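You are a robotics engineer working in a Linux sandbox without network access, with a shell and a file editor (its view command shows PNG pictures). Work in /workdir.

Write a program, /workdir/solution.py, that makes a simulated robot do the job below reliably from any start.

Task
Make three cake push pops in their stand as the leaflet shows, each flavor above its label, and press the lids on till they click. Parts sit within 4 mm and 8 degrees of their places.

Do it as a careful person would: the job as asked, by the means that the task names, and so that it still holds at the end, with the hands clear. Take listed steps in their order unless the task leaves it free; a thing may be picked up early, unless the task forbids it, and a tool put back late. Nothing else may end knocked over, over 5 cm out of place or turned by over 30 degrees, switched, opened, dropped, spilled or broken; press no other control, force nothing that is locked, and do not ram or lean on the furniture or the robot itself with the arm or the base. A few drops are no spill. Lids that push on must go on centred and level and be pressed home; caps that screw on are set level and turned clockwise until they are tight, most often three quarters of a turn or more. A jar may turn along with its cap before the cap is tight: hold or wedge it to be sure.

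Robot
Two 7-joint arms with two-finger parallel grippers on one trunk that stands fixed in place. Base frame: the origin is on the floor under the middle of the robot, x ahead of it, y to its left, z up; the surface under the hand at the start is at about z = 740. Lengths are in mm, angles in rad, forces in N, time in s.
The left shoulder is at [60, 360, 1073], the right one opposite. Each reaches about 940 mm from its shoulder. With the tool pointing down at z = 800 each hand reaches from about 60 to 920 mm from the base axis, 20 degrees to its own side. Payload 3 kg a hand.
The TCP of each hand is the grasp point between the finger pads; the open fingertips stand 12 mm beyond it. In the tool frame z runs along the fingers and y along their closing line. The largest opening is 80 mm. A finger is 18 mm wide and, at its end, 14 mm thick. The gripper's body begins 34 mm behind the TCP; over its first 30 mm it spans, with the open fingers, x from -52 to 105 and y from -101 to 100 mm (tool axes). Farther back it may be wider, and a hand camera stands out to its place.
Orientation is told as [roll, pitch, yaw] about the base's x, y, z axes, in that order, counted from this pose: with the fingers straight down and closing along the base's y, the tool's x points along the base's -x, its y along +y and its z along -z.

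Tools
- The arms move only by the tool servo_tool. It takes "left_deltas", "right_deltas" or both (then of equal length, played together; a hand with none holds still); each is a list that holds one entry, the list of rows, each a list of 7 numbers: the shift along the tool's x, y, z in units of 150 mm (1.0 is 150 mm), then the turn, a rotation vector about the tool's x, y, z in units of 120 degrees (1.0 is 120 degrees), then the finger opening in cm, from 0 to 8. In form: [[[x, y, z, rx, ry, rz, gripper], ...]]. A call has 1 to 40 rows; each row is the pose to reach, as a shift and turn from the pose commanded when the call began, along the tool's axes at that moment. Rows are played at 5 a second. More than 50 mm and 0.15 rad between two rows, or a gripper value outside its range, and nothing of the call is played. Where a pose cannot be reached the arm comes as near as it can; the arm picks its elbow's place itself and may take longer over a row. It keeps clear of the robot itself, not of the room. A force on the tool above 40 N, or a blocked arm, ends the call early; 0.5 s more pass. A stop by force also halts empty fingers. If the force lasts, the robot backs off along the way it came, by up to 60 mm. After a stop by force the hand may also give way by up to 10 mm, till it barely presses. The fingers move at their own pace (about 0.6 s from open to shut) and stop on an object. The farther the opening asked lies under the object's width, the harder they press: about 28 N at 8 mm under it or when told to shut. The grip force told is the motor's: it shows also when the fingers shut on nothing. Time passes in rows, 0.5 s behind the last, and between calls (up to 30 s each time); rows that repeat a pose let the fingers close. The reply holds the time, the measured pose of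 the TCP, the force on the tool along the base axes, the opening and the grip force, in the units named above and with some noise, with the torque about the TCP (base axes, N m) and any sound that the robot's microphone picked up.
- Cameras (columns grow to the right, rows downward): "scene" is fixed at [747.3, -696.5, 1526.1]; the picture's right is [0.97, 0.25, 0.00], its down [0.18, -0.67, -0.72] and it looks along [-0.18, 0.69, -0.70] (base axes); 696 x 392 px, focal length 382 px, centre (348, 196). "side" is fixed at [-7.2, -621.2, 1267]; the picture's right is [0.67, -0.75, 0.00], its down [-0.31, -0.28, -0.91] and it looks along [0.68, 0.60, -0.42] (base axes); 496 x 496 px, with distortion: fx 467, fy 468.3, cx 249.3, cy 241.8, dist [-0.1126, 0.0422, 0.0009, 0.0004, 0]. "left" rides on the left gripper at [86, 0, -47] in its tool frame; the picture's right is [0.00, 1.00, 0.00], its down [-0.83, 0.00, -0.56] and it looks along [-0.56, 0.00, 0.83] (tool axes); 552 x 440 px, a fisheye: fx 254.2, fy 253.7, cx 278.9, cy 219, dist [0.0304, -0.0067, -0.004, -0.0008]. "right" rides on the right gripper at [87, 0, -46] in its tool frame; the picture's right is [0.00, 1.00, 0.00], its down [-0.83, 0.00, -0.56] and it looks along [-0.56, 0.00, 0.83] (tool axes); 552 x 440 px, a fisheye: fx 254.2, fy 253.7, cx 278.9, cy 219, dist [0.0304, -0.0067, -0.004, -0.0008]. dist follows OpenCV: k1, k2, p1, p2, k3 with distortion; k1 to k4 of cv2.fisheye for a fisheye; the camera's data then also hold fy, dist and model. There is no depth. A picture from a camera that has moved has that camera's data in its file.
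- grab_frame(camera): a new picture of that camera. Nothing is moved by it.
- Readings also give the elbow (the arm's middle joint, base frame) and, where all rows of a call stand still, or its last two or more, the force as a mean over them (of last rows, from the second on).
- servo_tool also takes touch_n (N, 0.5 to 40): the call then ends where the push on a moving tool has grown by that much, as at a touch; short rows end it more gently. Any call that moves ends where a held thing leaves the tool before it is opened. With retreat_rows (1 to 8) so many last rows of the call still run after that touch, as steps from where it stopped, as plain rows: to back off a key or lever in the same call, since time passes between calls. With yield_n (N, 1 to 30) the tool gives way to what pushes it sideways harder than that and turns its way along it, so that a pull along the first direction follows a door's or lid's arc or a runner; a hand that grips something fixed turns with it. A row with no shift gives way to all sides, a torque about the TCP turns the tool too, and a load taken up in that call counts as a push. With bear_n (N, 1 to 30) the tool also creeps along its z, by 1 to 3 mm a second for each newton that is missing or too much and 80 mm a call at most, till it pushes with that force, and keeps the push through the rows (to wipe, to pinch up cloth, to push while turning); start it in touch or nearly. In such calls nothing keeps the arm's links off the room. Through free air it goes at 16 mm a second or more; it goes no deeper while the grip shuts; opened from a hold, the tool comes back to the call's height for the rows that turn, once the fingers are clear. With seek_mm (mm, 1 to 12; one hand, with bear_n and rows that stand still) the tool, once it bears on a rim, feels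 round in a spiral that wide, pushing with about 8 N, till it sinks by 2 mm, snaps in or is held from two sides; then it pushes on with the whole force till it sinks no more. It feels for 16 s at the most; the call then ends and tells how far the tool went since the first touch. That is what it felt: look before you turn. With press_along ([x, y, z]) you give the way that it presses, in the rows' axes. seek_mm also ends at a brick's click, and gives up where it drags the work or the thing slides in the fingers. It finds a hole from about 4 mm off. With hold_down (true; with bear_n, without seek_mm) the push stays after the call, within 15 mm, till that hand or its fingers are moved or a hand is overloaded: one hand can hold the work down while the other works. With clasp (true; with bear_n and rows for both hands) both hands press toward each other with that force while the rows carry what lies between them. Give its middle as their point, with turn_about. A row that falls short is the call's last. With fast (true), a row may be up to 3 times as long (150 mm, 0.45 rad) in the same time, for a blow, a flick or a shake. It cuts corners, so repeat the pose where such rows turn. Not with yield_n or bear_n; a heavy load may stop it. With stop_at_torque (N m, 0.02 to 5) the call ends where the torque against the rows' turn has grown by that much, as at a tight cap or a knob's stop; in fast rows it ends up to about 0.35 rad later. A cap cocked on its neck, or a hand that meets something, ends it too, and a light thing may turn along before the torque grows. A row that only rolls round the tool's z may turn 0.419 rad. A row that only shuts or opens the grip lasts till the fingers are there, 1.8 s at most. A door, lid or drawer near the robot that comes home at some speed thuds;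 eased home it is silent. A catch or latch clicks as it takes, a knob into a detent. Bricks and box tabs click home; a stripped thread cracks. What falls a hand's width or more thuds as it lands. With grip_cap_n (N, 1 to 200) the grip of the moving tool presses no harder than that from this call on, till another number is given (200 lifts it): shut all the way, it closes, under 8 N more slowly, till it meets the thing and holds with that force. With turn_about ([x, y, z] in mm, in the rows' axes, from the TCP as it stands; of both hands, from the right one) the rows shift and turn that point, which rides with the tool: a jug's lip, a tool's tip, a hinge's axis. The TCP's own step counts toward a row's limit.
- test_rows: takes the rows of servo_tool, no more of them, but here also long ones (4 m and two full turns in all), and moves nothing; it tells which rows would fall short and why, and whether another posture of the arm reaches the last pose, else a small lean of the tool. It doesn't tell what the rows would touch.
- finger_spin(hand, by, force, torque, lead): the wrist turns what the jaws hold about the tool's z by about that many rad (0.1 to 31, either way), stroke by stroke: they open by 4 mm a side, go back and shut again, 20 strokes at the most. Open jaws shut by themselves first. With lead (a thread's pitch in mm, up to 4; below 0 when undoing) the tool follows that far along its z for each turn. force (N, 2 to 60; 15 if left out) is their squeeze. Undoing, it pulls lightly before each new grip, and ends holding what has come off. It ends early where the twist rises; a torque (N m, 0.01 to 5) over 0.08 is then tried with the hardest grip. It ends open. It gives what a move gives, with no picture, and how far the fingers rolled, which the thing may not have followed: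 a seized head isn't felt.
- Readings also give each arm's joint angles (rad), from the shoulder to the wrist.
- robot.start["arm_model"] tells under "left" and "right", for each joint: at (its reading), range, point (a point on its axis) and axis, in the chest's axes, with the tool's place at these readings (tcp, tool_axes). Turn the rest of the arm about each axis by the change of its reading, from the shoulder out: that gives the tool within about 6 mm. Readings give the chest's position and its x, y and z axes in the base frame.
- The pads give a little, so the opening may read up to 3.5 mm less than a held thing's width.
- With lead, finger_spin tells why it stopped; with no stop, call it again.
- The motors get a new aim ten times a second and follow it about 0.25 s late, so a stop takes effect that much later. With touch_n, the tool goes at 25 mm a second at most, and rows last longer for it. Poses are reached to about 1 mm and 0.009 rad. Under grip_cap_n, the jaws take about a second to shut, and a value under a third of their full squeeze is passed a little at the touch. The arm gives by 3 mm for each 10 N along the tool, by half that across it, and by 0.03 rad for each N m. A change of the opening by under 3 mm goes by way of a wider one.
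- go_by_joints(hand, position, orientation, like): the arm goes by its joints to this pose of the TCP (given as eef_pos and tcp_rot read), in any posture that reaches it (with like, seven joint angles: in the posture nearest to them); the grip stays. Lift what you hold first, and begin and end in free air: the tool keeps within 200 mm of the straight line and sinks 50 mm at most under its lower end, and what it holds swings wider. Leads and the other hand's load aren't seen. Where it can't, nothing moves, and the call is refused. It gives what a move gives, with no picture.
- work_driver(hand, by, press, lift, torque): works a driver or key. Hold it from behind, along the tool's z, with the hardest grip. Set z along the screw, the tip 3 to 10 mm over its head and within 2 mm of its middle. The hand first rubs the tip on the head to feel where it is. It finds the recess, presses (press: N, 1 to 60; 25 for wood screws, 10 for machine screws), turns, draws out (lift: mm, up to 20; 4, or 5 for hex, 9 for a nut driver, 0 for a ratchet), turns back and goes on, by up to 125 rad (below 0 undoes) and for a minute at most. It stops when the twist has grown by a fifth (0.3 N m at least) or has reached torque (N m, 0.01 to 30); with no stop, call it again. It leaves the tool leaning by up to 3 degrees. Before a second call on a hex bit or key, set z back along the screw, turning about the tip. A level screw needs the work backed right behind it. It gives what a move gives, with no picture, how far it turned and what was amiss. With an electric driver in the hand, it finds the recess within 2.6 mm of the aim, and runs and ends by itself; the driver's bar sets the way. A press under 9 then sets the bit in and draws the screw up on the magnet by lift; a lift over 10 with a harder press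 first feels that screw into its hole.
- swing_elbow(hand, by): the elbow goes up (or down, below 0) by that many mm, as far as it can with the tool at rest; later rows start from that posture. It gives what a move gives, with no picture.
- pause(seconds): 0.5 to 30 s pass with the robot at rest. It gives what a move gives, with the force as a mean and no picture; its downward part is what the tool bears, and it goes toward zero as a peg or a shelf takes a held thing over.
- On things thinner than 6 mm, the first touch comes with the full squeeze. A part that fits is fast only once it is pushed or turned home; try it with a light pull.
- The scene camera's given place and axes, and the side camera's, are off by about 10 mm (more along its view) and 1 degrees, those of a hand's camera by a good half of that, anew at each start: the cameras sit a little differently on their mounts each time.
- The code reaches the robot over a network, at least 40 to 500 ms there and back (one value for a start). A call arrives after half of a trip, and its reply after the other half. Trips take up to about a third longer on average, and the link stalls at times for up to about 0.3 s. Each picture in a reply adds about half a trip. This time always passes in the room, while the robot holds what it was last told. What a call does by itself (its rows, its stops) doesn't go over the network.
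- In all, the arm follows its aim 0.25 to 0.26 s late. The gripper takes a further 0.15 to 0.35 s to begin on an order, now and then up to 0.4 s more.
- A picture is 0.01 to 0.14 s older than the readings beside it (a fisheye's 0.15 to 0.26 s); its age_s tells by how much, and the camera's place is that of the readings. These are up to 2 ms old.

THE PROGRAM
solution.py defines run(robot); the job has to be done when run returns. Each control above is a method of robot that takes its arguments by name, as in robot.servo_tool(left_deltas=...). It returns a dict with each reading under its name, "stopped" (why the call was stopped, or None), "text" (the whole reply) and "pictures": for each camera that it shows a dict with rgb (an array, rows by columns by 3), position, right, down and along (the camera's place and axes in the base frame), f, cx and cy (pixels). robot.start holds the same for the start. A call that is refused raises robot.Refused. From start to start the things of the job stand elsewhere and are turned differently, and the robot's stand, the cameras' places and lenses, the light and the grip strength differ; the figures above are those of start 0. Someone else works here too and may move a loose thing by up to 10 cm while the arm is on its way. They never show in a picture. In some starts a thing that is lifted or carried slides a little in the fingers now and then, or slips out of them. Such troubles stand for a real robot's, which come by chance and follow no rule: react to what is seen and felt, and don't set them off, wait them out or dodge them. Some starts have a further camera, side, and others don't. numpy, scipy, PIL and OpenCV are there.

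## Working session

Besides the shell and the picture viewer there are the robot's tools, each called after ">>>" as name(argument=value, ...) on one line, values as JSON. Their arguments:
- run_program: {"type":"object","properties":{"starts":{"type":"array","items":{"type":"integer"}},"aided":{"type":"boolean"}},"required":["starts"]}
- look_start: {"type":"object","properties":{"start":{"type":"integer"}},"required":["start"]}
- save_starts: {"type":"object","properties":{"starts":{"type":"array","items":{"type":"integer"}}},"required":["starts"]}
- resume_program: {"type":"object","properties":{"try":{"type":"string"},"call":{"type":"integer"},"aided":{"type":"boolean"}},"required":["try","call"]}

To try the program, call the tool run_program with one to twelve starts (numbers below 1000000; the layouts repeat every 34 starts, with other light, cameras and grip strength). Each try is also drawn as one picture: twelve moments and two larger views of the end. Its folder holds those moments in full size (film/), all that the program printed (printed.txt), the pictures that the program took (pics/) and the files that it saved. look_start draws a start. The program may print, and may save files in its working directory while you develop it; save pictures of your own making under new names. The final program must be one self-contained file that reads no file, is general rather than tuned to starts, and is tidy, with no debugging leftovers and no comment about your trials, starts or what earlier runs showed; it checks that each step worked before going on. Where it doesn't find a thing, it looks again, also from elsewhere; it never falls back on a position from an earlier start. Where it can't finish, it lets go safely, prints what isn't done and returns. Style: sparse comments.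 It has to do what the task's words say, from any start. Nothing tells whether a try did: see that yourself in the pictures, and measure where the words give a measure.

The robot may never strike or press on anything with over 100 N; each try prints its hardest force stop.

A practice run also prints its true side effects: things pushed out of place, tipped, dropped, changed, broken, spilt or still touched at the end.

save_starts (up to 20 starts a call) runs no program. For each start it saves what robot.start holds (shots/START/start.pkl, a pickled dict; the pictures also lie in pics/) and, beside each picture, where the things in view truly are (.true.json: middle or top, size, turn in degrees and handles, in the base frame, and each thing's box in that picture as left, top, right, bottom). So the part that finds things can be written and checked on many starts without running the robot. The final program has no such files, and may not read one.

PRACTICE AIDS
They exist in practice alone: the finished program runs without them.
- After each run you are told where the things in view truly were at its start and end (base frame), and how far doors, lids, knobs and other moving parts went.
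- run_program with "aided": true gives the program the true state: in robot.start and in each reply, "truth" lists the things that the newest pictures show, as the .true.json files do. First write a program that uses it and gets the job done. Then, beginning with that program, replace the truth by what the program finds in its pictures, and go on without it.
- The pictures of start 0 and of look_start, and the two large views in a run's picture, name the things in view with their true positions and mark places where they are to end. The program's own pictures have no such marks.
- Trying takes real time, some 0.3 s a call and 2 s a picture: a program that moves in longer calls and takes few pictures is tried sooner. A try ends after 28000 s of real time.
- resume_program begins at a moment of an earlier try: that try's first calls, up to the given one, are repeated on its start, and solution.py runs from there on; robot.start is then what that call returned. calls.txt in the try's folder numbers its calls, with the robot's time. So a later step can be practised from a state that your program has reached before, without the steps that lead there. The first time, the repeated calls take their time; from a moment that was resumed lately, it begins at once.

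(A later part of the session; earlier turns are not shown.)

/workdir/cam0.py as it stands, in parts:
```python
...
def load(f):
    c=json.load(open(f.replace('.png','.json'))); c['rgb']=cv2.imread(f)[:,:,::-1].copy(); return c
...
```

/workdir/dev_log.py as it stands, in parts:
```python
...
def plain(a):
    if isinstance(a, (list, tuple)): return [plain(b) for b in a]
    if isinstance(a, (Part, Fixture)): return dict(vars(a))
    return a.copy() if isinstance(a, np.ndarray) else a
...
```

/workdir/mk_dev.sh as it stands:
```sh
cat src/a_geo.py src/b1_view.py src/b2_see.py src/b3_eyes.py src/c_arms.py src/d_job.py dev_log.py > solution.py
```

>>> run_program(starts=[13,17,20,7,26,22,24,25,27,28], aided=true)

```text
start 13: the program crashed; ended at 766 s after 264 calls; force stops 0; side effects: none; picture: runs/014_start13/film.png
truly, at the start (base frame, mm): push pop stand middle [697.0, 164.0, 775.0], turned 76.0 degrees; push pop tube middle [590.0, 399.0, 773.0], turned -115.0 degrees; push pop tube middle [624.0, 473.0, 773.0], turned -115.0 degrees; push pop tube middle [660.0, 552.0, 773.0], turned -115.0 degrees; cocoa sponge round middle [492.0, -55.0, 752.0], turned -121.0 degrees; berry sponge round middle [601.0, -6.0, 759.0], turned 137.0 degrees; lemon sponge round middle [744.0, -68.0, 760.0], turned 44.0 degrees; moss sponge round middle [585.0, -132.0, 769.0], turned -122.0 degrees; moss sponge round middle [512.0, 46.0, 761.0], turned 83.0 degrees; moss sponge round middle [835.0, -164.0, 761.0], turned -167.0 degrees; push pop lid middle [651.0, -345.0, 752.0], turned 71.0 degrees; push pop lid middle [566.0, 236.0, 752.0], turned -99.0 degrees; push pop lid middle [673.0, -225.0, 760.0], turned -1.0 degrees; marble sponge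 board middle [668.0, -130.0, 744.0], turned -90.0 degrees; marble tube board middle [630.0, 473.0, 748.0], turned -115.0 degrees
truly, at the end (base frame, mm): push pop stand middle [697.0, 164.0, 775.0], turned 76.0 degrees; push pop tube middle [677.0, 82.0, 814.0], turned -172.0 degrees; push pop tube middle [716.0, 247.0, 814.0], turned -157.0 degrees; push pop tube middle [698.0, 164.0, 814.0], turned -167.0 degrees; cocoa sponge round middle [677.0, 83.0, 826.0], turned -120.0 degrees; berry sponge round middle [698.0, 164.0, 826.0], turned 136.0 degrees; lemon sponge round middle [717.0, 246.0, 826.0], turned -7.0 degrees; moss sponge round middle [677.0, 82.0, 860.0], turned -121.0 degrees; moss sponge round middle [716.0, 249.0, 860.0], turned 85.0 degrees; moss sponge round middle [698.0, 163.0, 860.0], turned -180.0 degrees; push pop lid middle [698.0, 164.0, 882.0], turned -40.0 degrees; push pop lid middle [716.0, 247.0, 882.0], turned -134.0 degrees; push pop lid middle [677.0, 82.0, 882.0], turned -66.0 degrees; marble tube board middle [630.0, 473.0, 748.0], turned -115.0 degrees
Traceback (most recent call last):
  File "solution.py", line 1715, in run
    finally: pickle.dump(LOG, open('log.pkl', 'wb'))
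             ~~~~~~~~~~~^^^^^^^^^^^^^^^^^^^^^^^^^^^^
_pickle.PicklingError: Can't pickle <class '<run_path>.View'>: import of module '<run_path>' failed

start 17: the program crashed; ended at 729 s after 284 calls; force stops 0; side effects: none; picture: runs/014_start17/film.png
truly, at the start (base frame, mm): push pop stand middle [587.0, 63.0, 775.0], turned 67.0 degrees; push pop tube middle [645.0, 290.0, 773.0], turned -80.0 degrees; push pop tube middle [632.0, 371.0, 773.0], turned -80.0 degrees; push pop tube middle [617.0, 456.0, 773.0], turned -80.0 degrees; cocoa sponge round middle [582.0, -169.0, 760.0], turned -81.0 degrees; berry sponge round middle [722.0, 122.0, 752.0], turned 90.0 degrees; lemon sponge round middle [659.0, -216.0, 760.0], turned -76.0 degrees; moss sponge round middle [544.0, -399.0, 761.0], turned -17.0 degrees; moss sponge round middle [566.0, -234.0, 769.0], turned -169.0 degrees; moss sponge round middle [713.0, -308.0, 769.0], turned 130.0 degrees; push pop lid middle [844.0, -205.0, 752.0], turned -17.0 degrees; push pop lid middle [649.0, -434.0, 752.0], turned -104.0 degrees; push pop lid middle [864.0, -352.0, 752.0], turned -154.0 degrees; marble sponge board middle [668.0, -230.0, 744.0], turned -90.0 degrees; marble tube board middle [637.0, 374.0, 748.0], turned -80.0 degrees
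truly, at the end (base frame, mm): push pop stand middle [587.0, 63.0, 775.0], turned 67.0 degrees; push pop tube middle [619.0, 142.0, 814.0], turned -157.0 degrees; push pop tube middle [553.0, -16.0, 814.0], turned 169.0 degrees; push pop tube middle [588.0, 63.0, 814.0], turned -178.0 degrees; cocoa sponge round middle [553.0, -16.0, 826.0], turned -82.0 degrees; berry sponge round middle [588.0, 63.0, 826.0], turned 92.0 degrees; lemon sponge round middle [619.0, 142.0, 826.0], turned -90.0 degrees; moss sponge round middle [618.0, 142.0, 860.0], turned -48.0 degrees; moss sponge round middle [586.0, 64.0, 860.0], turned -169.0 degrees; moss sponge round middle [552.0, -16.0, 860.0], turned 129.0 degrees; push pop lid middle [588.0, 63.0, 882.0], turned 72.0 degrees; push pop lid middle [553.0, -16.0, 882.0], turned -82.0 degrees; push pop lid middle [619.0, 142.0, 882.0], turned -132.0 degrees; marble tube board middle [637.0, 374.0, 748.0], turned -80.0 degrees
Traceback (most recent call last):
  File "solution.py", line 1715, in run
    finally: pickle.dump(LOG, open('log.pkl', 'wb'))
             ~~~~~~~~~~~^^^^^^^^^^^^^^^^^^^^^^^^^^^^
_pickle.PicklingError: Can't pickle <class '<run_path>.View'>: import of module '<run_path>' failed

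start 20: the program crashed; ended at 999 s after 360 calls; force stops 0; side effects: none; picture: runs/014_start20/film.png
truly, at the start (base frame, mm): push pop stand middle [672.0, 164.0, 775.0], turned 93.0 degrees; push pop tube middle [684.0, 364.0, 773.0], turned -87.0 degrees; push pop tube middle [680.0, 446.0, 773.0], turned -87.0 degrees; push pop tube middle [676.0, 532.0, 773.0], turned -87.0 degrees; cocoa sponge round middle [419.0, -25.0, 752.0], turned 80.0 degrees; berry sponge round middle [817.0, -317.0, 752.0], turned -27.0 degrees; lemon sponge round middle [601.0, -124.0, 760.0], turned 53.0 degrees; moss sponge round middle [770.0, 109.0, 761.0], turned 60.0 degrees; moss sponge round middle [490.0, -194.0, 761.0], turned -70.0 degrees; moss sponge round middle [605.0, -47.0, 769.0], turned -115.0 degrees; push pop lid middle [509.0, 173.0, 752.0], turned -162.0 degrees; push pop lid middle [776.0, -139.0, 760.0], turned 70.0 degrees; push pop lid middle [560.0, 62.0, 752.0], turned -41.0 degrees; marble sponge board middle [678.0, -135.0, 744.0], turned -89.0 degrees; marble tube board middle [686.0, 448.0, 748.0], turned -87.0 degrees
truly, at the end (base frame, mm): push pop stand middle [672.0, 164.0, 775.0], turned 93.0 degrees; push pop tube middle [677.0, 79.0, 814.0], turned -166.0 degrees; push pop tube middle [671.0, 164.0, 814.0], turned -156.0 degrees; push pop tube middle [667.0, 249.0, 814.0], turned 178.0 degrees; cocoa sponge round middle [677.0, 78.0, 826.0], turned 83.0 degrees; berry sponge round middle [672.0, 164.0, 826.0], turned 81.0 degrees; lemon sponge round middle [667.0, 250.0, 826.0], turned 57.0 degrees; moss sponge round middle [666.0, 249.0, 860.0], turned 64.0 degrees; moss sponge round middle [671.0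, 164.0, 860.0], turned -67.0 degrees; moss sponge round middle [676.0, 78.0, 860.0], turned -112.0 degrees; push pop lid middle [667.0, 249.0, 882.0], turned -180.0 degrees; push pop lid middle [677.0, 79.0, 882.0], turned 36.0 degrees; push pop lid middle [671.0, 164.0, 882.0], turned -67.0 degrees
Traceback (most recent call last):
  File "solution.py", line 1715, in run
    finally: pickle.dump(LOG, open('log.pkl', 'wb'))
             ~~~~~~~~~~~^^^^^^^^^^^^^^^^^^^^^^^^^^^^
_pickle.PicklingError: Can't pickle <class '<run_path>.View'>: import of module '<run_path>' failed

start 7: the program crashed; ended at 747 s after 274 calls; force stops 0; side effects: none; picture: runs/014_start7/film.png
truly, at the start (base frame, mm): push pop stand middle [644.0, 139.0, 775.0], turned -89.0 degrees; push pop tube middle [608.0, 376.0, 773.0], turned -93.0 degrees; push pop tube middle [612.0, 458.0, 773.0], turned -93.0 degrees; push pop tube middle [616.0, 544.0, 773.0], turned -93.0 degrees; cocoa sponge round middle [745.0, 115.0, 752.0], turned 97.0 degrees; berry sponge round middle [446.0, -16.0, 752.0], turned 96.0 degrees; lemon sponge round middle [680.0, -262.0, 759.0], turned -75.0 degrees; moss sponge round middle [747.0, 31.0, 761.0], turned 71.0 degrees; moss sponge round middle [597.0, -92.0, 769.0], turned -166.0 degrees; moss sponge round middle [522.0, 66.0, 761.0], turned -159.0 degrees; push pop lid middle [487.0, -307.0, 752.0], turned -113.0 degrees; push pop lid middle [754.0, -57.0, 760.0], turned -87.0 degrees; push pop lid middle [417.0, -166.0, 752.0], turned 19.0 degrees; marble sponge board middle [680.0, -138.0, 744.0], turned -87.0 degrees; marble tube board middle [618.0, 459.0, 748.0], turned -93.0 degrees
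truly, at the end (base frame, mm): push pop stand middle [644.0, 139.0, 775.0], turned -89.0 degrees; push pop tube middle [645.0, 55.0, 814.0], turned -175.0 degrees; push pop tube middle [645.0, 140.0, 814.0], turned -176.0 degrees; push pop tube middle [642.0, 223.0, 814.0], turned -163.0 degrees; cocoa sponge round middle [641.0, 225.0, 826.0], turned 99.0 degrees; berry sponge round middle [645.0, 139.0, 826.0], turned 97.0 degrees; lemon sponge round middle [645.0, 55.0, 826.0], turned -75.0 degrees; moss sponge round middle [641.0, 223.0, 860.0], turned 72.0 degrees; moss sponge round middle [646.0, 55.0, 860.0], turned -164.0 degrees; moss sponge round middle [645.0, 140.0, 860.0], turned -158.0 degrees; push pop lid middle [642.0, 223.0, 882.0], turned 113.0 degrees; push pop lid middle [645.0, 55.0, 882.0], turned -123.0 degrees; push pop lid middle [645.0, 140.0, 882.0], turned 29.0 degrees; marble tube board middle [618.0, 459.0, 748.0], turned -93.0 degrees
Traceback (most recent call last):
  File "solution.py", line 1715, in run
    finally: pickle.dump(LOG, open('log.pkl', 'wb'))
             ~~~~~~~~~~~^^^^^^^^^^^^^^^^^^^^^^^^^^^^
_pickle.PicklingError: Can't pickle <class '<run_path>.View'>: import of module '<run_path>' failed

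start 26: the program crashed; ended at 1073 s after 379 calls; force stops 0; side effects: none; picture: runs/014_start26/film.png
truly, at the start (base frame, mm): push pop stand middle [726.0, 89.0, 775.0], turned -90.0 degrees; push pop tube middle [712.0, 331.0, 773.0], turned -82.0 degrees; push pop tube middle [701.0, 412.0, 773.0], turned -82.0 degrees; push pop tube middle [689.0, 498.0, 773.0], turned -82.0 degrees; cocoa sponge round middle [891.0, -253.0, 752.0], turned -49.0 degrees; berry sponge round middle [516.0, -343.0, 752.0], turned 12.0 degrees; lemon sponge round middle [516.0, -151.0, 752.0], turned 60.0 degrees; moss sponge round middle [814.0, 53.0, 761.0], turned 47.0 degrees; moss sponge round middle [595.0, 160.0, 761.0], turned 104.0 degrees; moss sponge round middle [509.0, -262.0, 761.0], turned 135.0 degrees; push pop lid middle [653.0, -96.0, 760.0], turned -139.0 degrees; push pop lid middle [773.0, -98.0, 760.0], turned 180.0 degrees; push pop lid middle [793.0, -294.0, 760.0], turned -111.0 degrees; marble sponge board middle [718.0, -180.0, 744.0], turned -90.0 degrees
truly, at the end (base frame, mm): push pop stand middle [726.0, 89.0, 775.0], turned -90.0 degrees; push pop tube middle [725.0, 88.0, 814.0], turned -160.0 degrees; push pop tube middle [726.0, 174.0, 814.0], turned -153.0 degrees; push pop tube middle [725.0, 5.0, 814.0], turned -12.0 degrees; cocoa sponge round middle [726.0, 173.0, 826.0], turned -4.0 degrees; berry sponge round middle [726.0, 88.0, 826.0], turned -175.0 degrees; lemon sponge round middle [724.0, 4.0, 826.0], turned 97.0 degrees; moss sponge round middle [724.0, 174.0, 860.0], turned -146.0 degrees; moss sponge round middle [724.0, 5.0, 860.0], turned 164.0 degrees; moss sponge round middle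 [725.0, 90.0, 860.0], turned 136.0 degrees; push pop lid middle [726.0, 174.0, 882.0], turned 47.0 degrees; push pop lid middle [725.0, 88.0, 882.0], turned 150.0 degrees; push pop lid middle [725.0, 5.0, 882.0], turned -149.0 degrees
Traceback (most recent call last):
  File "solution.py", line 1715, in run
    finally: pickle.dump(LOG, open('log.pkl', 'wb'))
             ~~~~~~~~~~~^^^^^^^^^^^^^^^^^^^^^^^^^^^^
_pickle.PicklingError: Can't pickle <class '<run_path>.View'>: import of module '<run_path>' failed

start 22: the program ran to its end; ended at 120 s after 52 calls; force stops 0; side effects: none; picture: runs/014_start22/film.png
truly, at the start (base frame, mm): push pop stand middle [675.0, 151.0, 775.0], turned -169.0 degrees; push pop tube middle [563.0, 360.0, 773.0], turned -69.0 degrees; push pop tube middle [533.0, 436.0, 773.0], turned -69.0 degrees; push pop tube middle [502.0, 516.0, 773.0], turned -69.0 degrees; cocoa sponge round middle [517.0, -103.0, 752.0], turned -159.0 degrees; berry sponge round middle [646.0, -68.0, 760.0], turned -114.0 degrees; lemon sponge round middle [484.0, -209.0, 752.0], turned 37.0 degrees; moss sponge round middle [653.0, -304.0, 761.0], turned -101.0 degrees; moss sponge round middle [769.0, 46.0, 761.0], turned -70.0 degrees; moss sponge round middle [741.0, -200.0, 769.0], turned -30.0 degrees; push pop lid middle [632.0, -167.0, 760.0], turned -153.0 degrees; push pop lid middle [746.0, -52.0, 760.0], turned -90.0 degrees; push pop lid middle [854.0, -189.0, 752.0], turned -67.0 degrees; marble tube board middle [538.0, 440.0, 748.0], turned -69.0 degrees; marble sponge board middle [668.0, -130.0, 744.0], turned -90.0 degrees
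truly, at the end (base frame, mm): push pop stand middle [675.0, 151.0, 775.0], turned -169.0 degrees; push pop tube middle [563.0, 360.0, 773.0], turned -69.0 degrees; push pop tube middle [533.0, 436.0, 773.0], turned -69.0 degrees; push pop tube middle [502.0, 516.0, 773.0], turned -69.0 degrees; cocoa sponge round middle [517.0, -103.0, 752.0], turned -159.0 degrees; berry sponge round middle [646.0, -68.0, 760.0], turned -114.0 degrees; lemon sponge round middle [484.0, -209.0, 752.0], turned 37.0 degrees; moss sponge round middle [653.0, -304.0, 761.0], turned -101.0 degrees; moss sponge round middle [769.0, 46.0, 761.0], turned -70.0 degrees; moss sponge round middle [741.0, -200.0, 769.0], turned -30.0 degrees; push pop lid middle [632.0, -167.0, 760.0], turned -153.0 degrees; push pop lid middle [746.0, -52.0, 760.0], turned -90.0 degrees; push pop lid middle [854.0, -189.0, 752.0], turned -67.0 degrees; marble tube board middle [538.0, 440.0, 748.0], turned -69.0 degrees
Stopped: the stand or the leaflet was not found
Not done: push pop 1 lacks its tube, flavor round, moss round, lid
Not done: push pop 2 lacks its tube, flavor round, moss round, lid
Not done: push pop 3 lacks its tube, flavor round, moss round, lid

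start 24: the program crashed; ended at 782 s after 256 calls; force stops 0; side effects: none; picture: runs/014_start24/film.png
truly, at the start (base frame, mm): push pop stand middle [661.0, -54.0, 775.0], turned 175.0 degrees; push pop tube middle [627.0, 94.0, 773.0], turned -67.0 degrees; push pop tube middle [596.0, 170.0, 773.0], turned -67.0 degrees; push pop tube middle [562.0, 249.0, 773.0], turned -67.0 degrees; cocoa sponge round middle [777.0, -374.0, 760.0], turned 110.0 degrees; berry sponge round middle [492.0, -458.0, 752.0], turned -80.0 degrees; lemon sponge round middle [538.0, -177.0, 752.0], turned 134.0 degrees; moss sponge round middle [764.0, -488.0, 769.0], turned -128.0 degrees; moss sponge round middle [632.0, -526.0, 761.0], turned 106.0 degrees; moss sponge round middle [715.0, -168.0, 761.0], turned -108.0 degrees; push pop lid middle [692.0, -307.0, 760.0], turned 30.0 degrees; push pop lid middle [890.0, -316.0, 752.0], turned 7.0 degrees; push pop lid middle [529.0, -318.0, 752.0], turned 171.0 degrees; marble sponge board middle [718.0, -380.0, 744.0], turned -90.0 degrees; marble tube board middle [600.0, 174.0, 748.0], turned -67.0 degrees
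truly, at the end (base frame, mm): push pop stand middle [661.0, -54.0, 775.0], turned 175.0 degrees; push pop tube middle [577.0, -47.0, 814.0], turned -169.0 degrees; push pop tube middle [662.0, -55.0, 814.0], turned -172.0 degrees; push pop tube middle [745.0, -61.0, 814.0], turned 178.0 degrees; cocoa sponge round middle [745.0, -62.0, 826.0], turned 112.0 degrees; berry sponge round middle [661.0, -56.0, 826.0], turned -78.0 degrees; lemon sponge round middle [577.0, -48.0, 826.0], turned 136.0 degrees; moss sponge round middle [743.0, -62.0, 860.0], turned -122.0 degrees; moss sponge round middle [576.0, -46.0, 860.0], turned 108.0 degrees; moss sponge round middle [663.0, -56.0, 860.0], turned -106.0 degrees; push pop lid middle [745.0, -61.0, 882.0], turned 25.0 degrees; push pop lid middle [577.0, -47.0, 882.0], turned 91.0 degrees; push pop lid middle [662.0, -55.0, 882.0], turned 173.0 degrees
Traceback (most recent call last):
  File "solution.py", line 1715, in run
    finally: pickle.dump(LOG, open('log.pkl', 'wb'))
             ~~~~~~~~~~~^^^^^^^^^^^^^^^^^^^^^^^^^^^^
_pickle.PicklingError: Can't pickle <class '<run_path>.View'>: import of module '<run_path>' failed

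start 25: the program crashed; ended at 885 s after 295 calls; force stops 0; side effects: none; picture: runs/014_start25/film.png
truly, at the start (base frame, mm): push pop stand middle [701.0, 147.0, 775.0], turned -109.0 degrees; push pop tube middle [577.0, 367.0, 773.0], turned -89.0 degrees; push pop tube middle [576.0, 449.0, 773.0], turned -89.0 degrees; push pop tube middle [575.0, 535.0, 773.0], turned -89.0 degrees; cocoa sponge round middle [563.0, 61.0, 752.0], turned 166.0 degrees; berry sponge round middle [587.0, -213.0, 760.0], turned -177.0 degrees; lemon sponge round middle [823.0, -116.0, 752.0], turned 2.0 degrees; moss sponge round middle [436.0, 107.0, 761.0], turned 109.0 degrees; moss sponge round middle [866.0, -184.0, 761.0], turned -133.0 degrees; moss sponge round middle [743.0, -127.0, 769.0], turned 9.0 degrees; push pop lid middle [617.0, -309.0, 752.0], turned -71.0 degrees; push pop lid middle [537.0, 152.0, 752.0], turned 110.0 degrees; push pop lid middle [521.0, -137.0, 752.0], turned 173.0 degrees; marble sponge board middle [668.0, -130.0, 744.0], turned -90.0 degrees; marble tube board middle [582.0, 451.0, 748.0], turned -89.0 degrees
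truly, at the end (base frame, mm): push pop stand middle [701.0, 147.0, 775.0], turned -109.0 degrees; push pop tube middle [701.0, 146.0, 814.0], turned -158.0 degrees; push pop tube middle [672.0, 67.0, 814.0], turned -171.0 degrees; push pop tube middle [729.0, 227.0, 814.0], turned 179.0 degrees; cocoa sponge round middle [729.0, 227.0, 826.0], turned 172.0 degrees; berry sponge round middle [702.0, 145.0, 826.0], turned 178.0 degrees; lemon sponge round middle [672.0, 66.0, 826.0], turned 7.0 degrees; moss sponge round middle [728.0, 228.0, 860.0], turned 112.0 degrees; moss sponge round middle [701.0, 145.0, 860.0], turned -130.0 degrees; moss sponge round middle [670.0, 66.0, 860.0], turned 13.0 degrees; push pop lid middle [702.0, 145.0, 883.0], turned 135.0 degrees; push pop lid middle [672.0, 67.0, 882.0], turned 125.0 degrees; push pop lid middle [729.0, 227.0, 883.0], turned -169.0 degrees; marble tube board middle [582.0, 451.0, 748.0], turned -89.0 degrees
Traceback (most recent call last):
  File "solution.py", line 1715, in run
    finally: pickle.dump(LOG, open('log.pkl', 'wb'))
             ~~~~~~~~~~~^^^^^^^^^^^^^^^^^^^^^^^^^^^^
_pickle.PicklingError: Can't pickle <class '<run_path>.View'>: import of module '<run_path>' failed

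start 27: the program crashed; ended at 1011 s after 364 calls; force stops 3, the hardest at 56 N; side effects: none; picture: runs/014_start27/film.png
truly, at the start (base frame, mm): push pop stand middle [530.0, 237.0, 775.0], turned -2.0 degrees; push pop tube middle [615.0, 386.0, 773.0], turned -69.0 degrees; push pop tube middle [586.0, 462.0, 773.0], turned -69.0 degrees; push pop tube middle [555.0, 543.0, 773.0], turned -69.0 degrees; cocoa sponge round middle [601.0, -326.0, 752.0], turned 106.0 degrees; berry sponge round middle [712.0, 177.0, 752.0], turned -139.0 degrees; lemon sponge round middle [736.0, -139.0, 760.0], turned -179.0 degrees; moss sponge round middle [436.0, -151.0, 761.0], turned 135.0 degrees; moss sponge round middle [505.0, -258.0, 761.0], turned 12.0 degrees; moss sponge round middle [648.0, -110.0, 769.0], turned -13.0 degrees; push pop lid middle [448.0, 25.0, 752.0], turned -69.0 degrees; push pop lid middle [631.0, 130.0, 752.0], turned -87.0 degrees; push pop lid middle [712.0, -333.0, 752.0], turned -54.0 degrees; marble tube board middle [591.0, 466.0, 748.0], turned -69.0 degrees; marble sponge board middle [675.0, -129.0, 744.0], turned -90.0 degrees
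truly, at the end (base frame, mm): push pop stand middle [521.0, 239.0, 775.0], turned -2.0 degrees; push pop tube middle [489.0, 81.0, 765.0], turned 102.0 degrees; push pop tube middle [522.0, 238.0, 814.0], turned -161.0 degrees; push pop tube middle [606.0, 236.0, 814.0], turned 179.0 degrees; cocoa sponge round middle [501.0, 80.0, 763.0], turned 79.0 degrees; berry sponge round middle [521.0, 239.0, 826.0], turned -141.0 degrees; lemon sponge round middle [606.0, 236.0, 826.0], turned 126.0 degrees; moss sponge round middle [521.0, 237.0, 860.0], turned 162.0 degrees; moss sponge round middle [535.0, 73.0, 766.0], turned -96.0 degrees; moss sponge round middle [605.0, 236.0, 860.0], turned -15.0 degrees; push pop lid middle [606.0, 236.0, 882.0], turned -72.0 degrees; push pop lid middle [556.0, 71.0, 770.0], turned -96.0 degrees; push pop lid middle [522.0, 238.0, 882.0], turned -78.0 degrees; marble tube board middle [591.0, 466.0, 748.0], turned -69.0 degrees
Stopped: the way was blocked
Not done: push pop 1 lacks its lid
Traceback (most recent call last):
  File "solution.py", line 1715, in run
    finally: pickle.dump(LOG, open('log.pkl', 'wb'))
             ~~~~~~~~~~~^^^^^^^^^^^^^^^^^^^^^^^^^^^^
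_pickle.PicklingError: Can't pickle <class '<run_path>.View'>: import of module '<run_path>' failed

start 28: the program crashed; ended at 753 s after 287 calls; force stops 0; side effects: none; picture: runs/014_start28/film.png
truly, at the start (base frame, mm): push pop stand middle [673.0, 221.0, 775.0], turned -91.0 degrees; push pop tube middle [658.0, 458.0, 773.0], turned -57.0 degrees; push pop tube middle [614.0, 527.0, 773.0], turned -57.0 degrees; push pop tube middle [568.0, 599.0, 773.0], turned -57.0 degrees; cocoa sponge round middle [780.0, 25.0, 760.0], turned -53.0 degrees; berry sponge round middle [773.0, 199.0, 752.0], turned 120.0 degrees; lemon sponge round middle [582.0, 144.0, 752.0], turned 126.0 degrees; moss sponge round middle [482.0, 232.0, 761.0], turned -65.0 degrees; moss sponge round middle [781.0, 320.0, 761.0], turned -158.0 degrees; moss sponge round middle [886.0, -106.0, 761.0], turned -52.0 degrees; push pop lid middle [666.0, -75.0, 760.0], turned 101.0 degrees; push pop lid middle [681.0, 16.0, 760.0], turned 110.0 degrees; push pop lid middle [438.0, -95.0, 752.0], turned 107.0 degrees; marble tube board middle [618.0, 532.0, 748.0], turned -57.0 degrees; marble sponge board middle [668.0, -80.0, 744.0], turned -90.0 degrees
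truly, at the end (base frame, mm): push pop stand middle [673.0, 221.0, 775.0], turned -91.0 degrees; push pop tube middle [672.0, 221.0, 814.0], turned 150.0 degrees; push pop tube middle [675.0, 306.0, 814.0], turned -145.0 degrees; push pop tube middle [671.0, 135.0, 814.0], turned -175.0 degrees; cocoa sponge round middle [675.0, 304.0, 826.0], turned -130.0 degrees; berry sponge round middle [673.0, 221.0, 826.0], turned 119.0 degrees; lemon sponge round middle [671.0, 136.0, 826.0], turned 126.0 degrees; moss sponge round middle [670.0, 221.0, 860.0], turned -67.0 degrees; moss sponge round middle [670.0, 137.0, 860.0], turned -158.0 degrees; moss sponge round middle [675.0, 305.0, 860.0], turned 119.0 degrees; push pop lid middle [672.0, 221.0, 882.0], turned 146.0 degrees; push pop lid middle [671.0, 135.0, 882.0], turned 109.0 degrees; push pop lid middle [675.0, 306.0, 882.0], turned 107.0 degrees; marble tube board middle [618.0, 532.0, 748.0], turned -57.0 degrees
Traceback (most recent call last):
  File "solution.py", line 1715, in run
    finally: pickle.dump(LOG, open('log.pkl', 'wb'))
             ~~~~~~~~~~~^^^^^^^^^^^^^^^^^^^^^^^^^^^^
_pickle.PicklingError: Can't pickle <class '<run_path>.View'>: import of module '<run_path>' failed
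```

```bash
cd /workdir && sed -i "s/return dict(vars(a))/return {k: v for k, v in vars(a).items() if k != 'views'}/" dev_log.py && sh mk_dev.sh && ls -la runs/014_start27 && tail -75 runs/014_start27/calls.txt | cut -c1-260
```

```text
total 5100
drwxr-xr-x  4 agent agent    4096 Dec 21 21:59 .
drwxr-xr-x 58 agent agent    4096 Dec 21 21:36 ..
-rw-r--r--  1 agent agent    8239 Jan  1  1970 calls.txt
drwxr-xr-x  2 agent agent    4096 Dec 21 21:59 film
-rw-r--r--  1 agent agent 1424388 Jan  1  1970 film.png
-rw-r--r--  1 agent agent 3667435 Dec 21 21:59 log.pkl
drwxr-xr-x  2 agent agent   12288 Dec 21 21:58 pics
-rw-r--r--  1 agent agent     562 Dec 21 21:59 printed.txt
-rw-r--r--  1 agent agent   84912 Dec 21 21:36 solution.py
290 832.6 s servo_tool
291 833.9 s servo_tool
292 834.2 s grab_frame
293 840.4 s servo_tool
294 841.8 s servo_tool
295 842.0 s grab_frame
296 845.4 s servo_tool
297 845.6 s grab_frame
298 850.5 s servo_tool
299 854.7 s servo_tool
300 857.1 s servo_tool
301 859.5 s servo_tool
302 861.6 s servo_tool
303 861.9 s grab_frame
304 865.5 s servo_tool
305 865.8 s grab_frame
306 869.3 s servo_tool
307 869.6 s grab_frame
308 873.0 s servo_tool
309 873.3 s grab_frame
310 876.9 s servo_tool
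311 877.2 s grab_frame
312 880.6 s servo_tool
313 880.9 s grab_frame
314 884.1 s servo_tool
315 884.4 s grab_frame
316 887.9 s servo_tool
317 890.0 s servo_tool
318 890.3 s grab_frame
319 892.7 s servo_tool
320 893.0 s grab_frame
321 896.4 s servo_tool
322 896.7 s grab_frame
323 900.4 s servo_tool
324 902.8 s servo_tool
325 905.6 s servo_tool
326 905.9 s grab_frame
327 913.8 s servo_tool
328 915.2 s servo_tool
329 915.5 s grab_frame
330 921.4 s servo_tool
331 922.7 s servo_tool
332 923.0 s grab_frame
333 926.4 s servo_tool
334 926.7 s grab_frame
335 931.6 s servo_tool
336 935.8 s servo_tool
337 938.2 s servo_tool
338 940.2 s servo_tool
339 942.2 s servo_tool
340 944.2 s servo_tool
341 945.6 s servo_tool
342 948.0 s servo_tool
343 948.2 s grab_frame
344 954.6 s servo_tool
345 954.9 s grab_frame
346 962.6 s servo_tool
347 965.0 s servo_tool
348 967.0 s servo_tool
349 968.4 s servo_tool
350 970.0 s servo_tool
351 971.9 s servo_tool
352 973.4 s servo_tool
353 975.3 s servo_tool
354 977.3 s servo_tool
355 984.3 s servo_tool
356 987.2 s servo_tool
357 987.5 s grab_frame
358 992.5 s servo_tool
359 993.7 s servo_tool
360 996.7 s servo_tool
361 999.5 s servo_tool
362 1002.1 s servo_tool
363 1009.7 s servo_tool
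364 1011.1 s servo_tool
```

View /workdir/runs/014_start27/film.png

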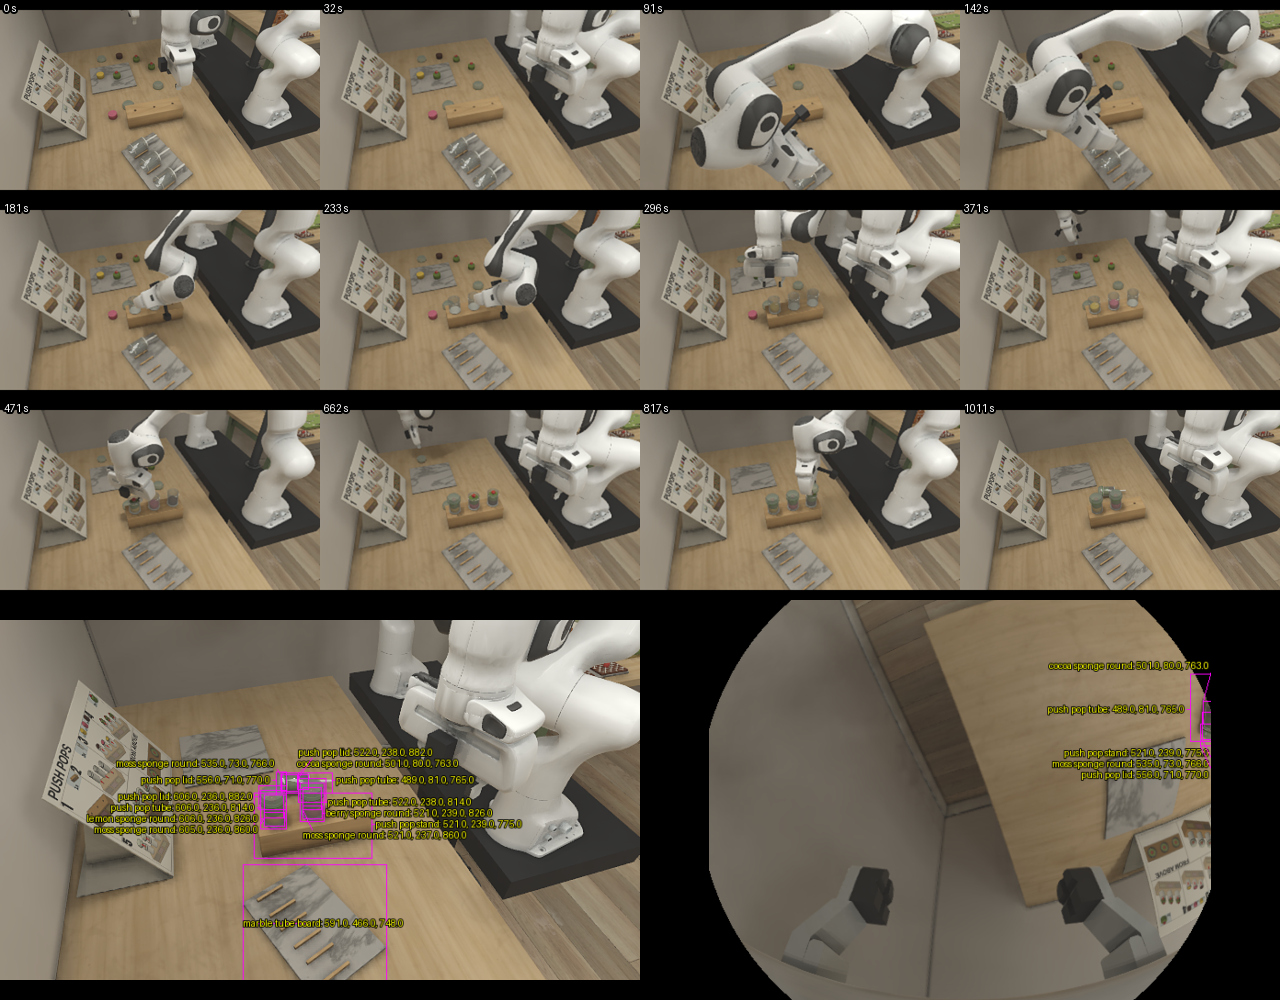

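```bash
cd /workdir && ls runs/014_start27/pics | grep png | tail -42 | tr '\n' ' '; cat runs/014_start27/pics/303_right.json | head -c 900; cat > rawpics.py <<'E'
import sys,glob,cv2,numpy as np,json
d=sys.argv[1]; ims=[]
for n in sys.argv[2:]:
    f=glob.glob('%s/pics/%03d_*.png'%(d,int(n)))[0]; im=cv2.resize(cv2.imread(f),None,fx=.72,fy=.72,interpolation=cv2.INTER_AREA); j=json.load(open(f[:-3]+'json'))
    cv2.putText(im,'%s %s'%(n,np.round(j['position']) if 'position' in j else ''),(4,16),0,.5,(255,255,255),1); ims.append(im)
while len(ims)%4: ims.append(ims[0]*0)
cv2.imwrite('v/a.png',np.vstack([np.hstack(ims[k:k+4]) for k in range(0,len(ims),4)]))
E
python3 rawpics.py runs/014_start27 292 297 303 305 315 318 322 326 329 334 343 345 357
```

```text
244_left.png 246_left.png 252_left.png 258_left.png 264_right.png 266_right.png 272_right.png 274_right.png 276_right.png 281_right.png 287_right.png 292_left.png 295_left.png 302_left.png 305_left.png 313_left.png 315_left.png 321_left.png 323_left.png 325_left.png 328_left.png 333_left.png 336_left.png 339_left.png 341_left.png 348_left.png 350_left.png 352_left.png 354_left.png 356_left.png 358_left.png 360_left.png 363_left.png 365_left.png 367_left.png 371_left.png 375_left.png 378_left.png 380_left.png 389_left.png 391_left.png 404_left.png cat: runs/014_start27/pics/303_right.json: No such file or directory
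Traceback (most recent call last):
  File "/workdir/rawpics.py", line 4, in <module>
    f=glob.glob('%s/pics/%03d_*.png'%(d,int(n)))[0]; im=cv2.resize(cv2.imread(f),None,fx=.72,fy=.72,interpolation=cv2.INTER_AREA); j=json.load(open(f[:-3]+'json'))
      ~~~~~~~~~~~~~~~~~~~~~~~~~~~~~~~~~~~~~~~~~~^^^
IndexError: list index out of range
```

View /workdir/v/a.png

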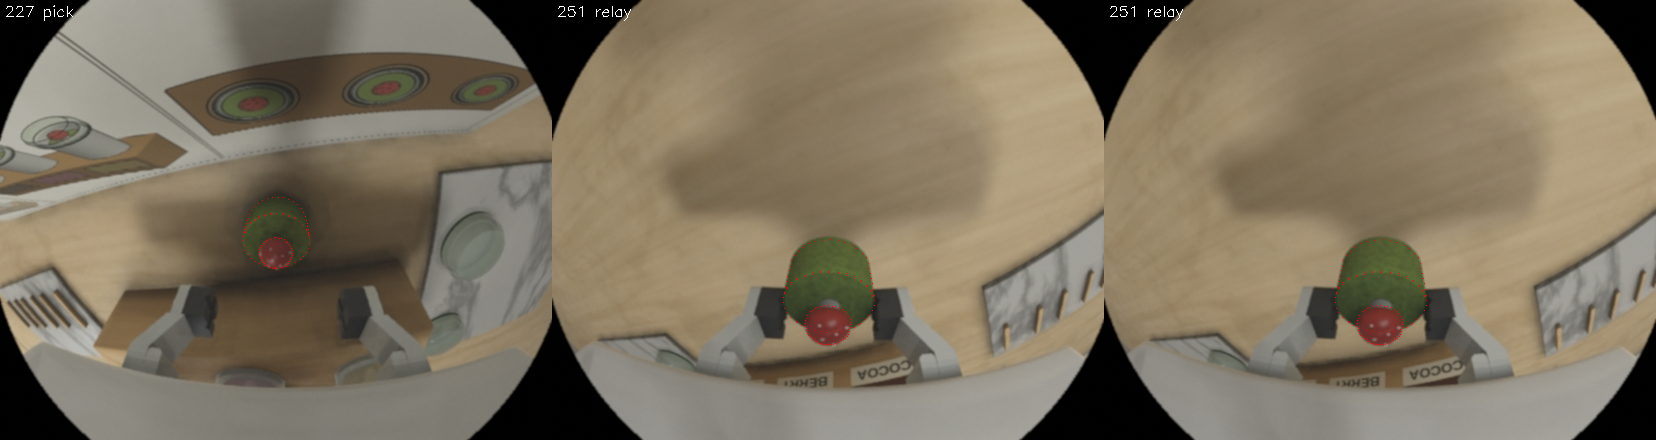

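```bash
cd /workdir && python3 rawpics.py runs/014_start27 302 305 313 315 321 323 325 328 333 336 339 341 348 350 360 363 365 367 371 375 378 380 389 391 404
```

```text
(no output)
```

View /workdir/v/a.png

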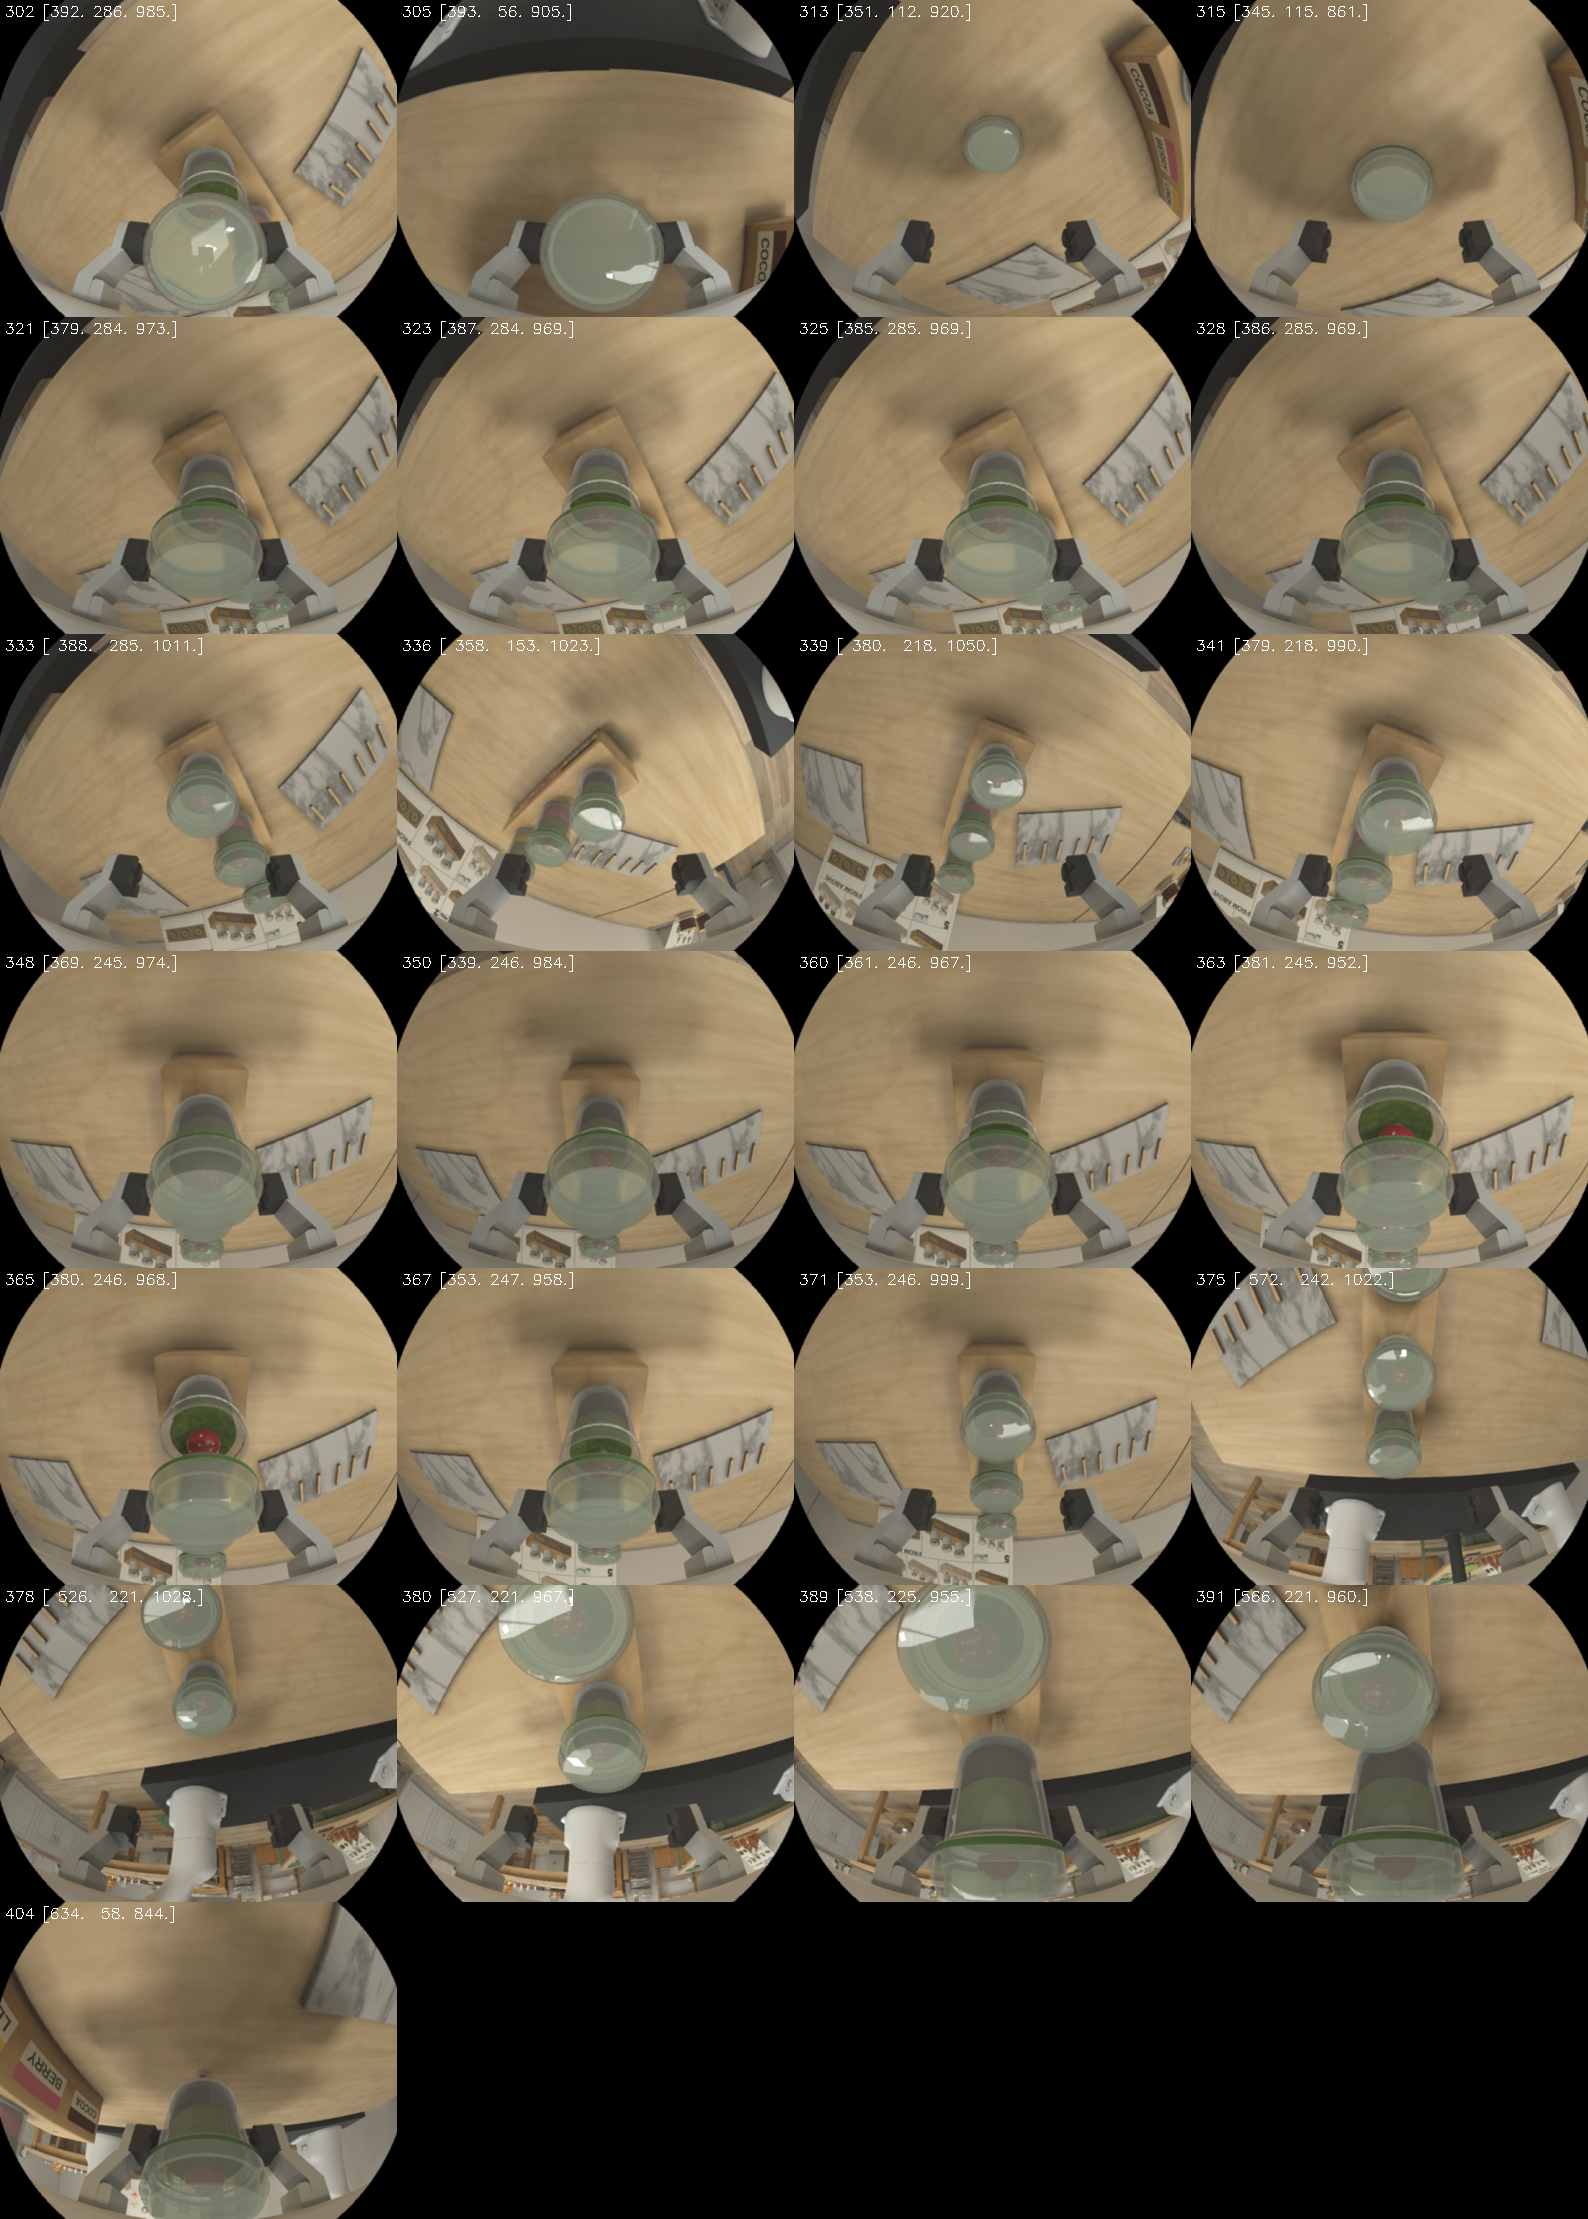

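>>> run_program(starts=[27,25], aided=true)

```text
start 27: the program ran to its end; ended at 768 s after 262 calls; force stops 1, the hardest at 47 N; side effects: none; picture: runs/015_start27/film.png
truly, at the start (base frame, mm): push pop stand middle [530.0, 237.0, 775.0], turned -2.0 degrees; push pop tube middle [615.0, 386.0, 773.0], turned -69.0 degrees; push pop tube middle [586.0, 462.0, 773.0], turned -69.0 degrees; push pop tube middle [555.0, 543.0, 773.0], turned -69.0 degrees; cocoa sponge round middle [601.0, -326.0, 752.0], turned 106.0 degrees; berry sponge round middle [712.0, 177.0, 752.0], turned -139.0 degrees; lemon sponge round middle [736.0, -139.0, 760.0], turned -179.0 degrees; moss sponge round middle [436.0, -151.0, 761.0], turned 135.0 degrees; moss sponge round middle [505.0, -258.0, 761.0], turned 12.0 degrees; moss sponge round middle [648.0, -110.0, 769.0], turned -13.0 degrees; push pop lid middle [448.0, 25.0, 752.0], turned -69.0 degrees; push pop lid middle [631.0, 130.0, 752.0], turned -87.0 degrees; push pop lid middle [712.0, -333.0, 752.0], turned -54.0 degrees; marble tube board middle [591.0, 466.0, 748.0], turned -69.0 degrees; marble sponge board middle [675.0, -129.0, 744.0], turned -90.0 degrees
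truly, at the end (base frame, mm): push pop stand middle [530.0, 237.0, 775.0], turned -2.0 degrees; push pop tube middle [445.0, 240.0, 814.0], turned -171.0 degrees; push pop tube middle [530.0, 238.0, 814.0], turned -162.0 degrees; push pop tube middle [614.0, 235.0, 814.0], turned 180.0 degrees; cocoa sponge round middle [445.0, 242.0, 826.0], turned 80.0 degrees; berry sponge round middle [529.0, 238.0, 826.0], turned -142.0 degrees; lemon sponge round middle [614.0, 236.0, 826.0], turned 126.0 degrees; moss sponge round middle [528.0, 238.0, 860.0], turned 140.0 degrees; moss sponge round middle [445.0, 240.0, 860.0], turned -37.0 degrees; moss sponge round middle [614.0, 234.0, 860.0], turned -15.0 degrees; push pop lid middle [614.0, 235.0, 882.0], turned -71.0 degrees; push pop lid middle [445.0, 240.0, 882.0], turned -89.0 degrees; push pop lid middle [530.0, 238.0, 882.0], turned -78.0 degrees; marble tube board middle [591.0, 466.0, 748.0], turned -69.0 degrees

start 25: the program ran to its end; ended at 867 s after 286 calls; force stops 0; side effects: none; picture: runs/015_start25/film.png
truly, at the start (base frame, mm): push pop stand middle [701.0, 147.0, 775.0], turned -109.0 degrees; push pop tube middle [577.0, 367.0, 773.0], turned -89.0 degrees; push pop tube middle [576.0, 449.0, 773.0], turned -89.0 degrees; push pop tube middle [575.0, 535.0, 773.0], turned -89.0 degrees; cocoa sponge round middle [563.0, 61.0, 752.0], turned 166.0 degrees; berry sponge round middle [587.0, -213.0, 760.0], turned -177.0 degrees; lemon sponge round middle [823.0, -116.0, 752.0], turned 2.0 degrees; moss sponge round middle [436.0, 107.0, 761.0], turned 109.0 degrees; moss sponge round middle [866.0, -184.0, 761.0], turned -133.0 degrees; moss sponge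 round middle [743.0, -127.0, 769.0], turned 9.0 degrees; push pop lid middle [617.0, -309.0, 752.0], turned -71.0 degrees; push pop lid middle [537.0, 152.0, 752.0], turned 110.0 degrees; push pop lid middle [521.0, -137.0, 752.0], turned 173.0 degrees; marble sponge board middle [668.0, -130.0, 744.0], turned -90.0 degrees; marble tube board middle [582.0, 451.0, 748.0], turned -89.0 degrees
truly, at the end (base frame, mm): push pop stand middle [701.0, 147.0, 775.0], turned -109.0 degrees; push pop tube middle [701.0, 147.0, 814.0], turned -160.0 degrees; push pop tube middle [672.0, 67.0, 814.0], turned -173.0 degrees; push pop tube middle [729.0, 226.0, 814.0], turned -175.0 degrees; cocoa sponge round middle [729.0, 226.0, 826.0], turned 168.0 degrees; berry sponge round middle [700.0, 148.0, 826.0], turned 178.0 degrees; lemon sponge round middle [671.0, 67.0, 826.0], turned 6.0 degrees; moss sponge round middle [730.0, 227.0, 860.0], turned 112.0 degrees; moss sponge round middle [702.0, 147.0, 860.0], turned -139.0 degrees; moss sponge round middle [671.0, 67.0, 860.0], turned 12.0 degrees; push pop lid middle [701.0, 147.0, 882.0], turned 135.0 degrees; push pop lid middle [672.0, 67.0, 882.0], turned 97.0 degrees; push pop lid middle [729.0, 226.0, 882.0], turned -170.0 degrees; marble tube board middle [582.0, 451.0, 748.0], turned -89.0 degrees
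```

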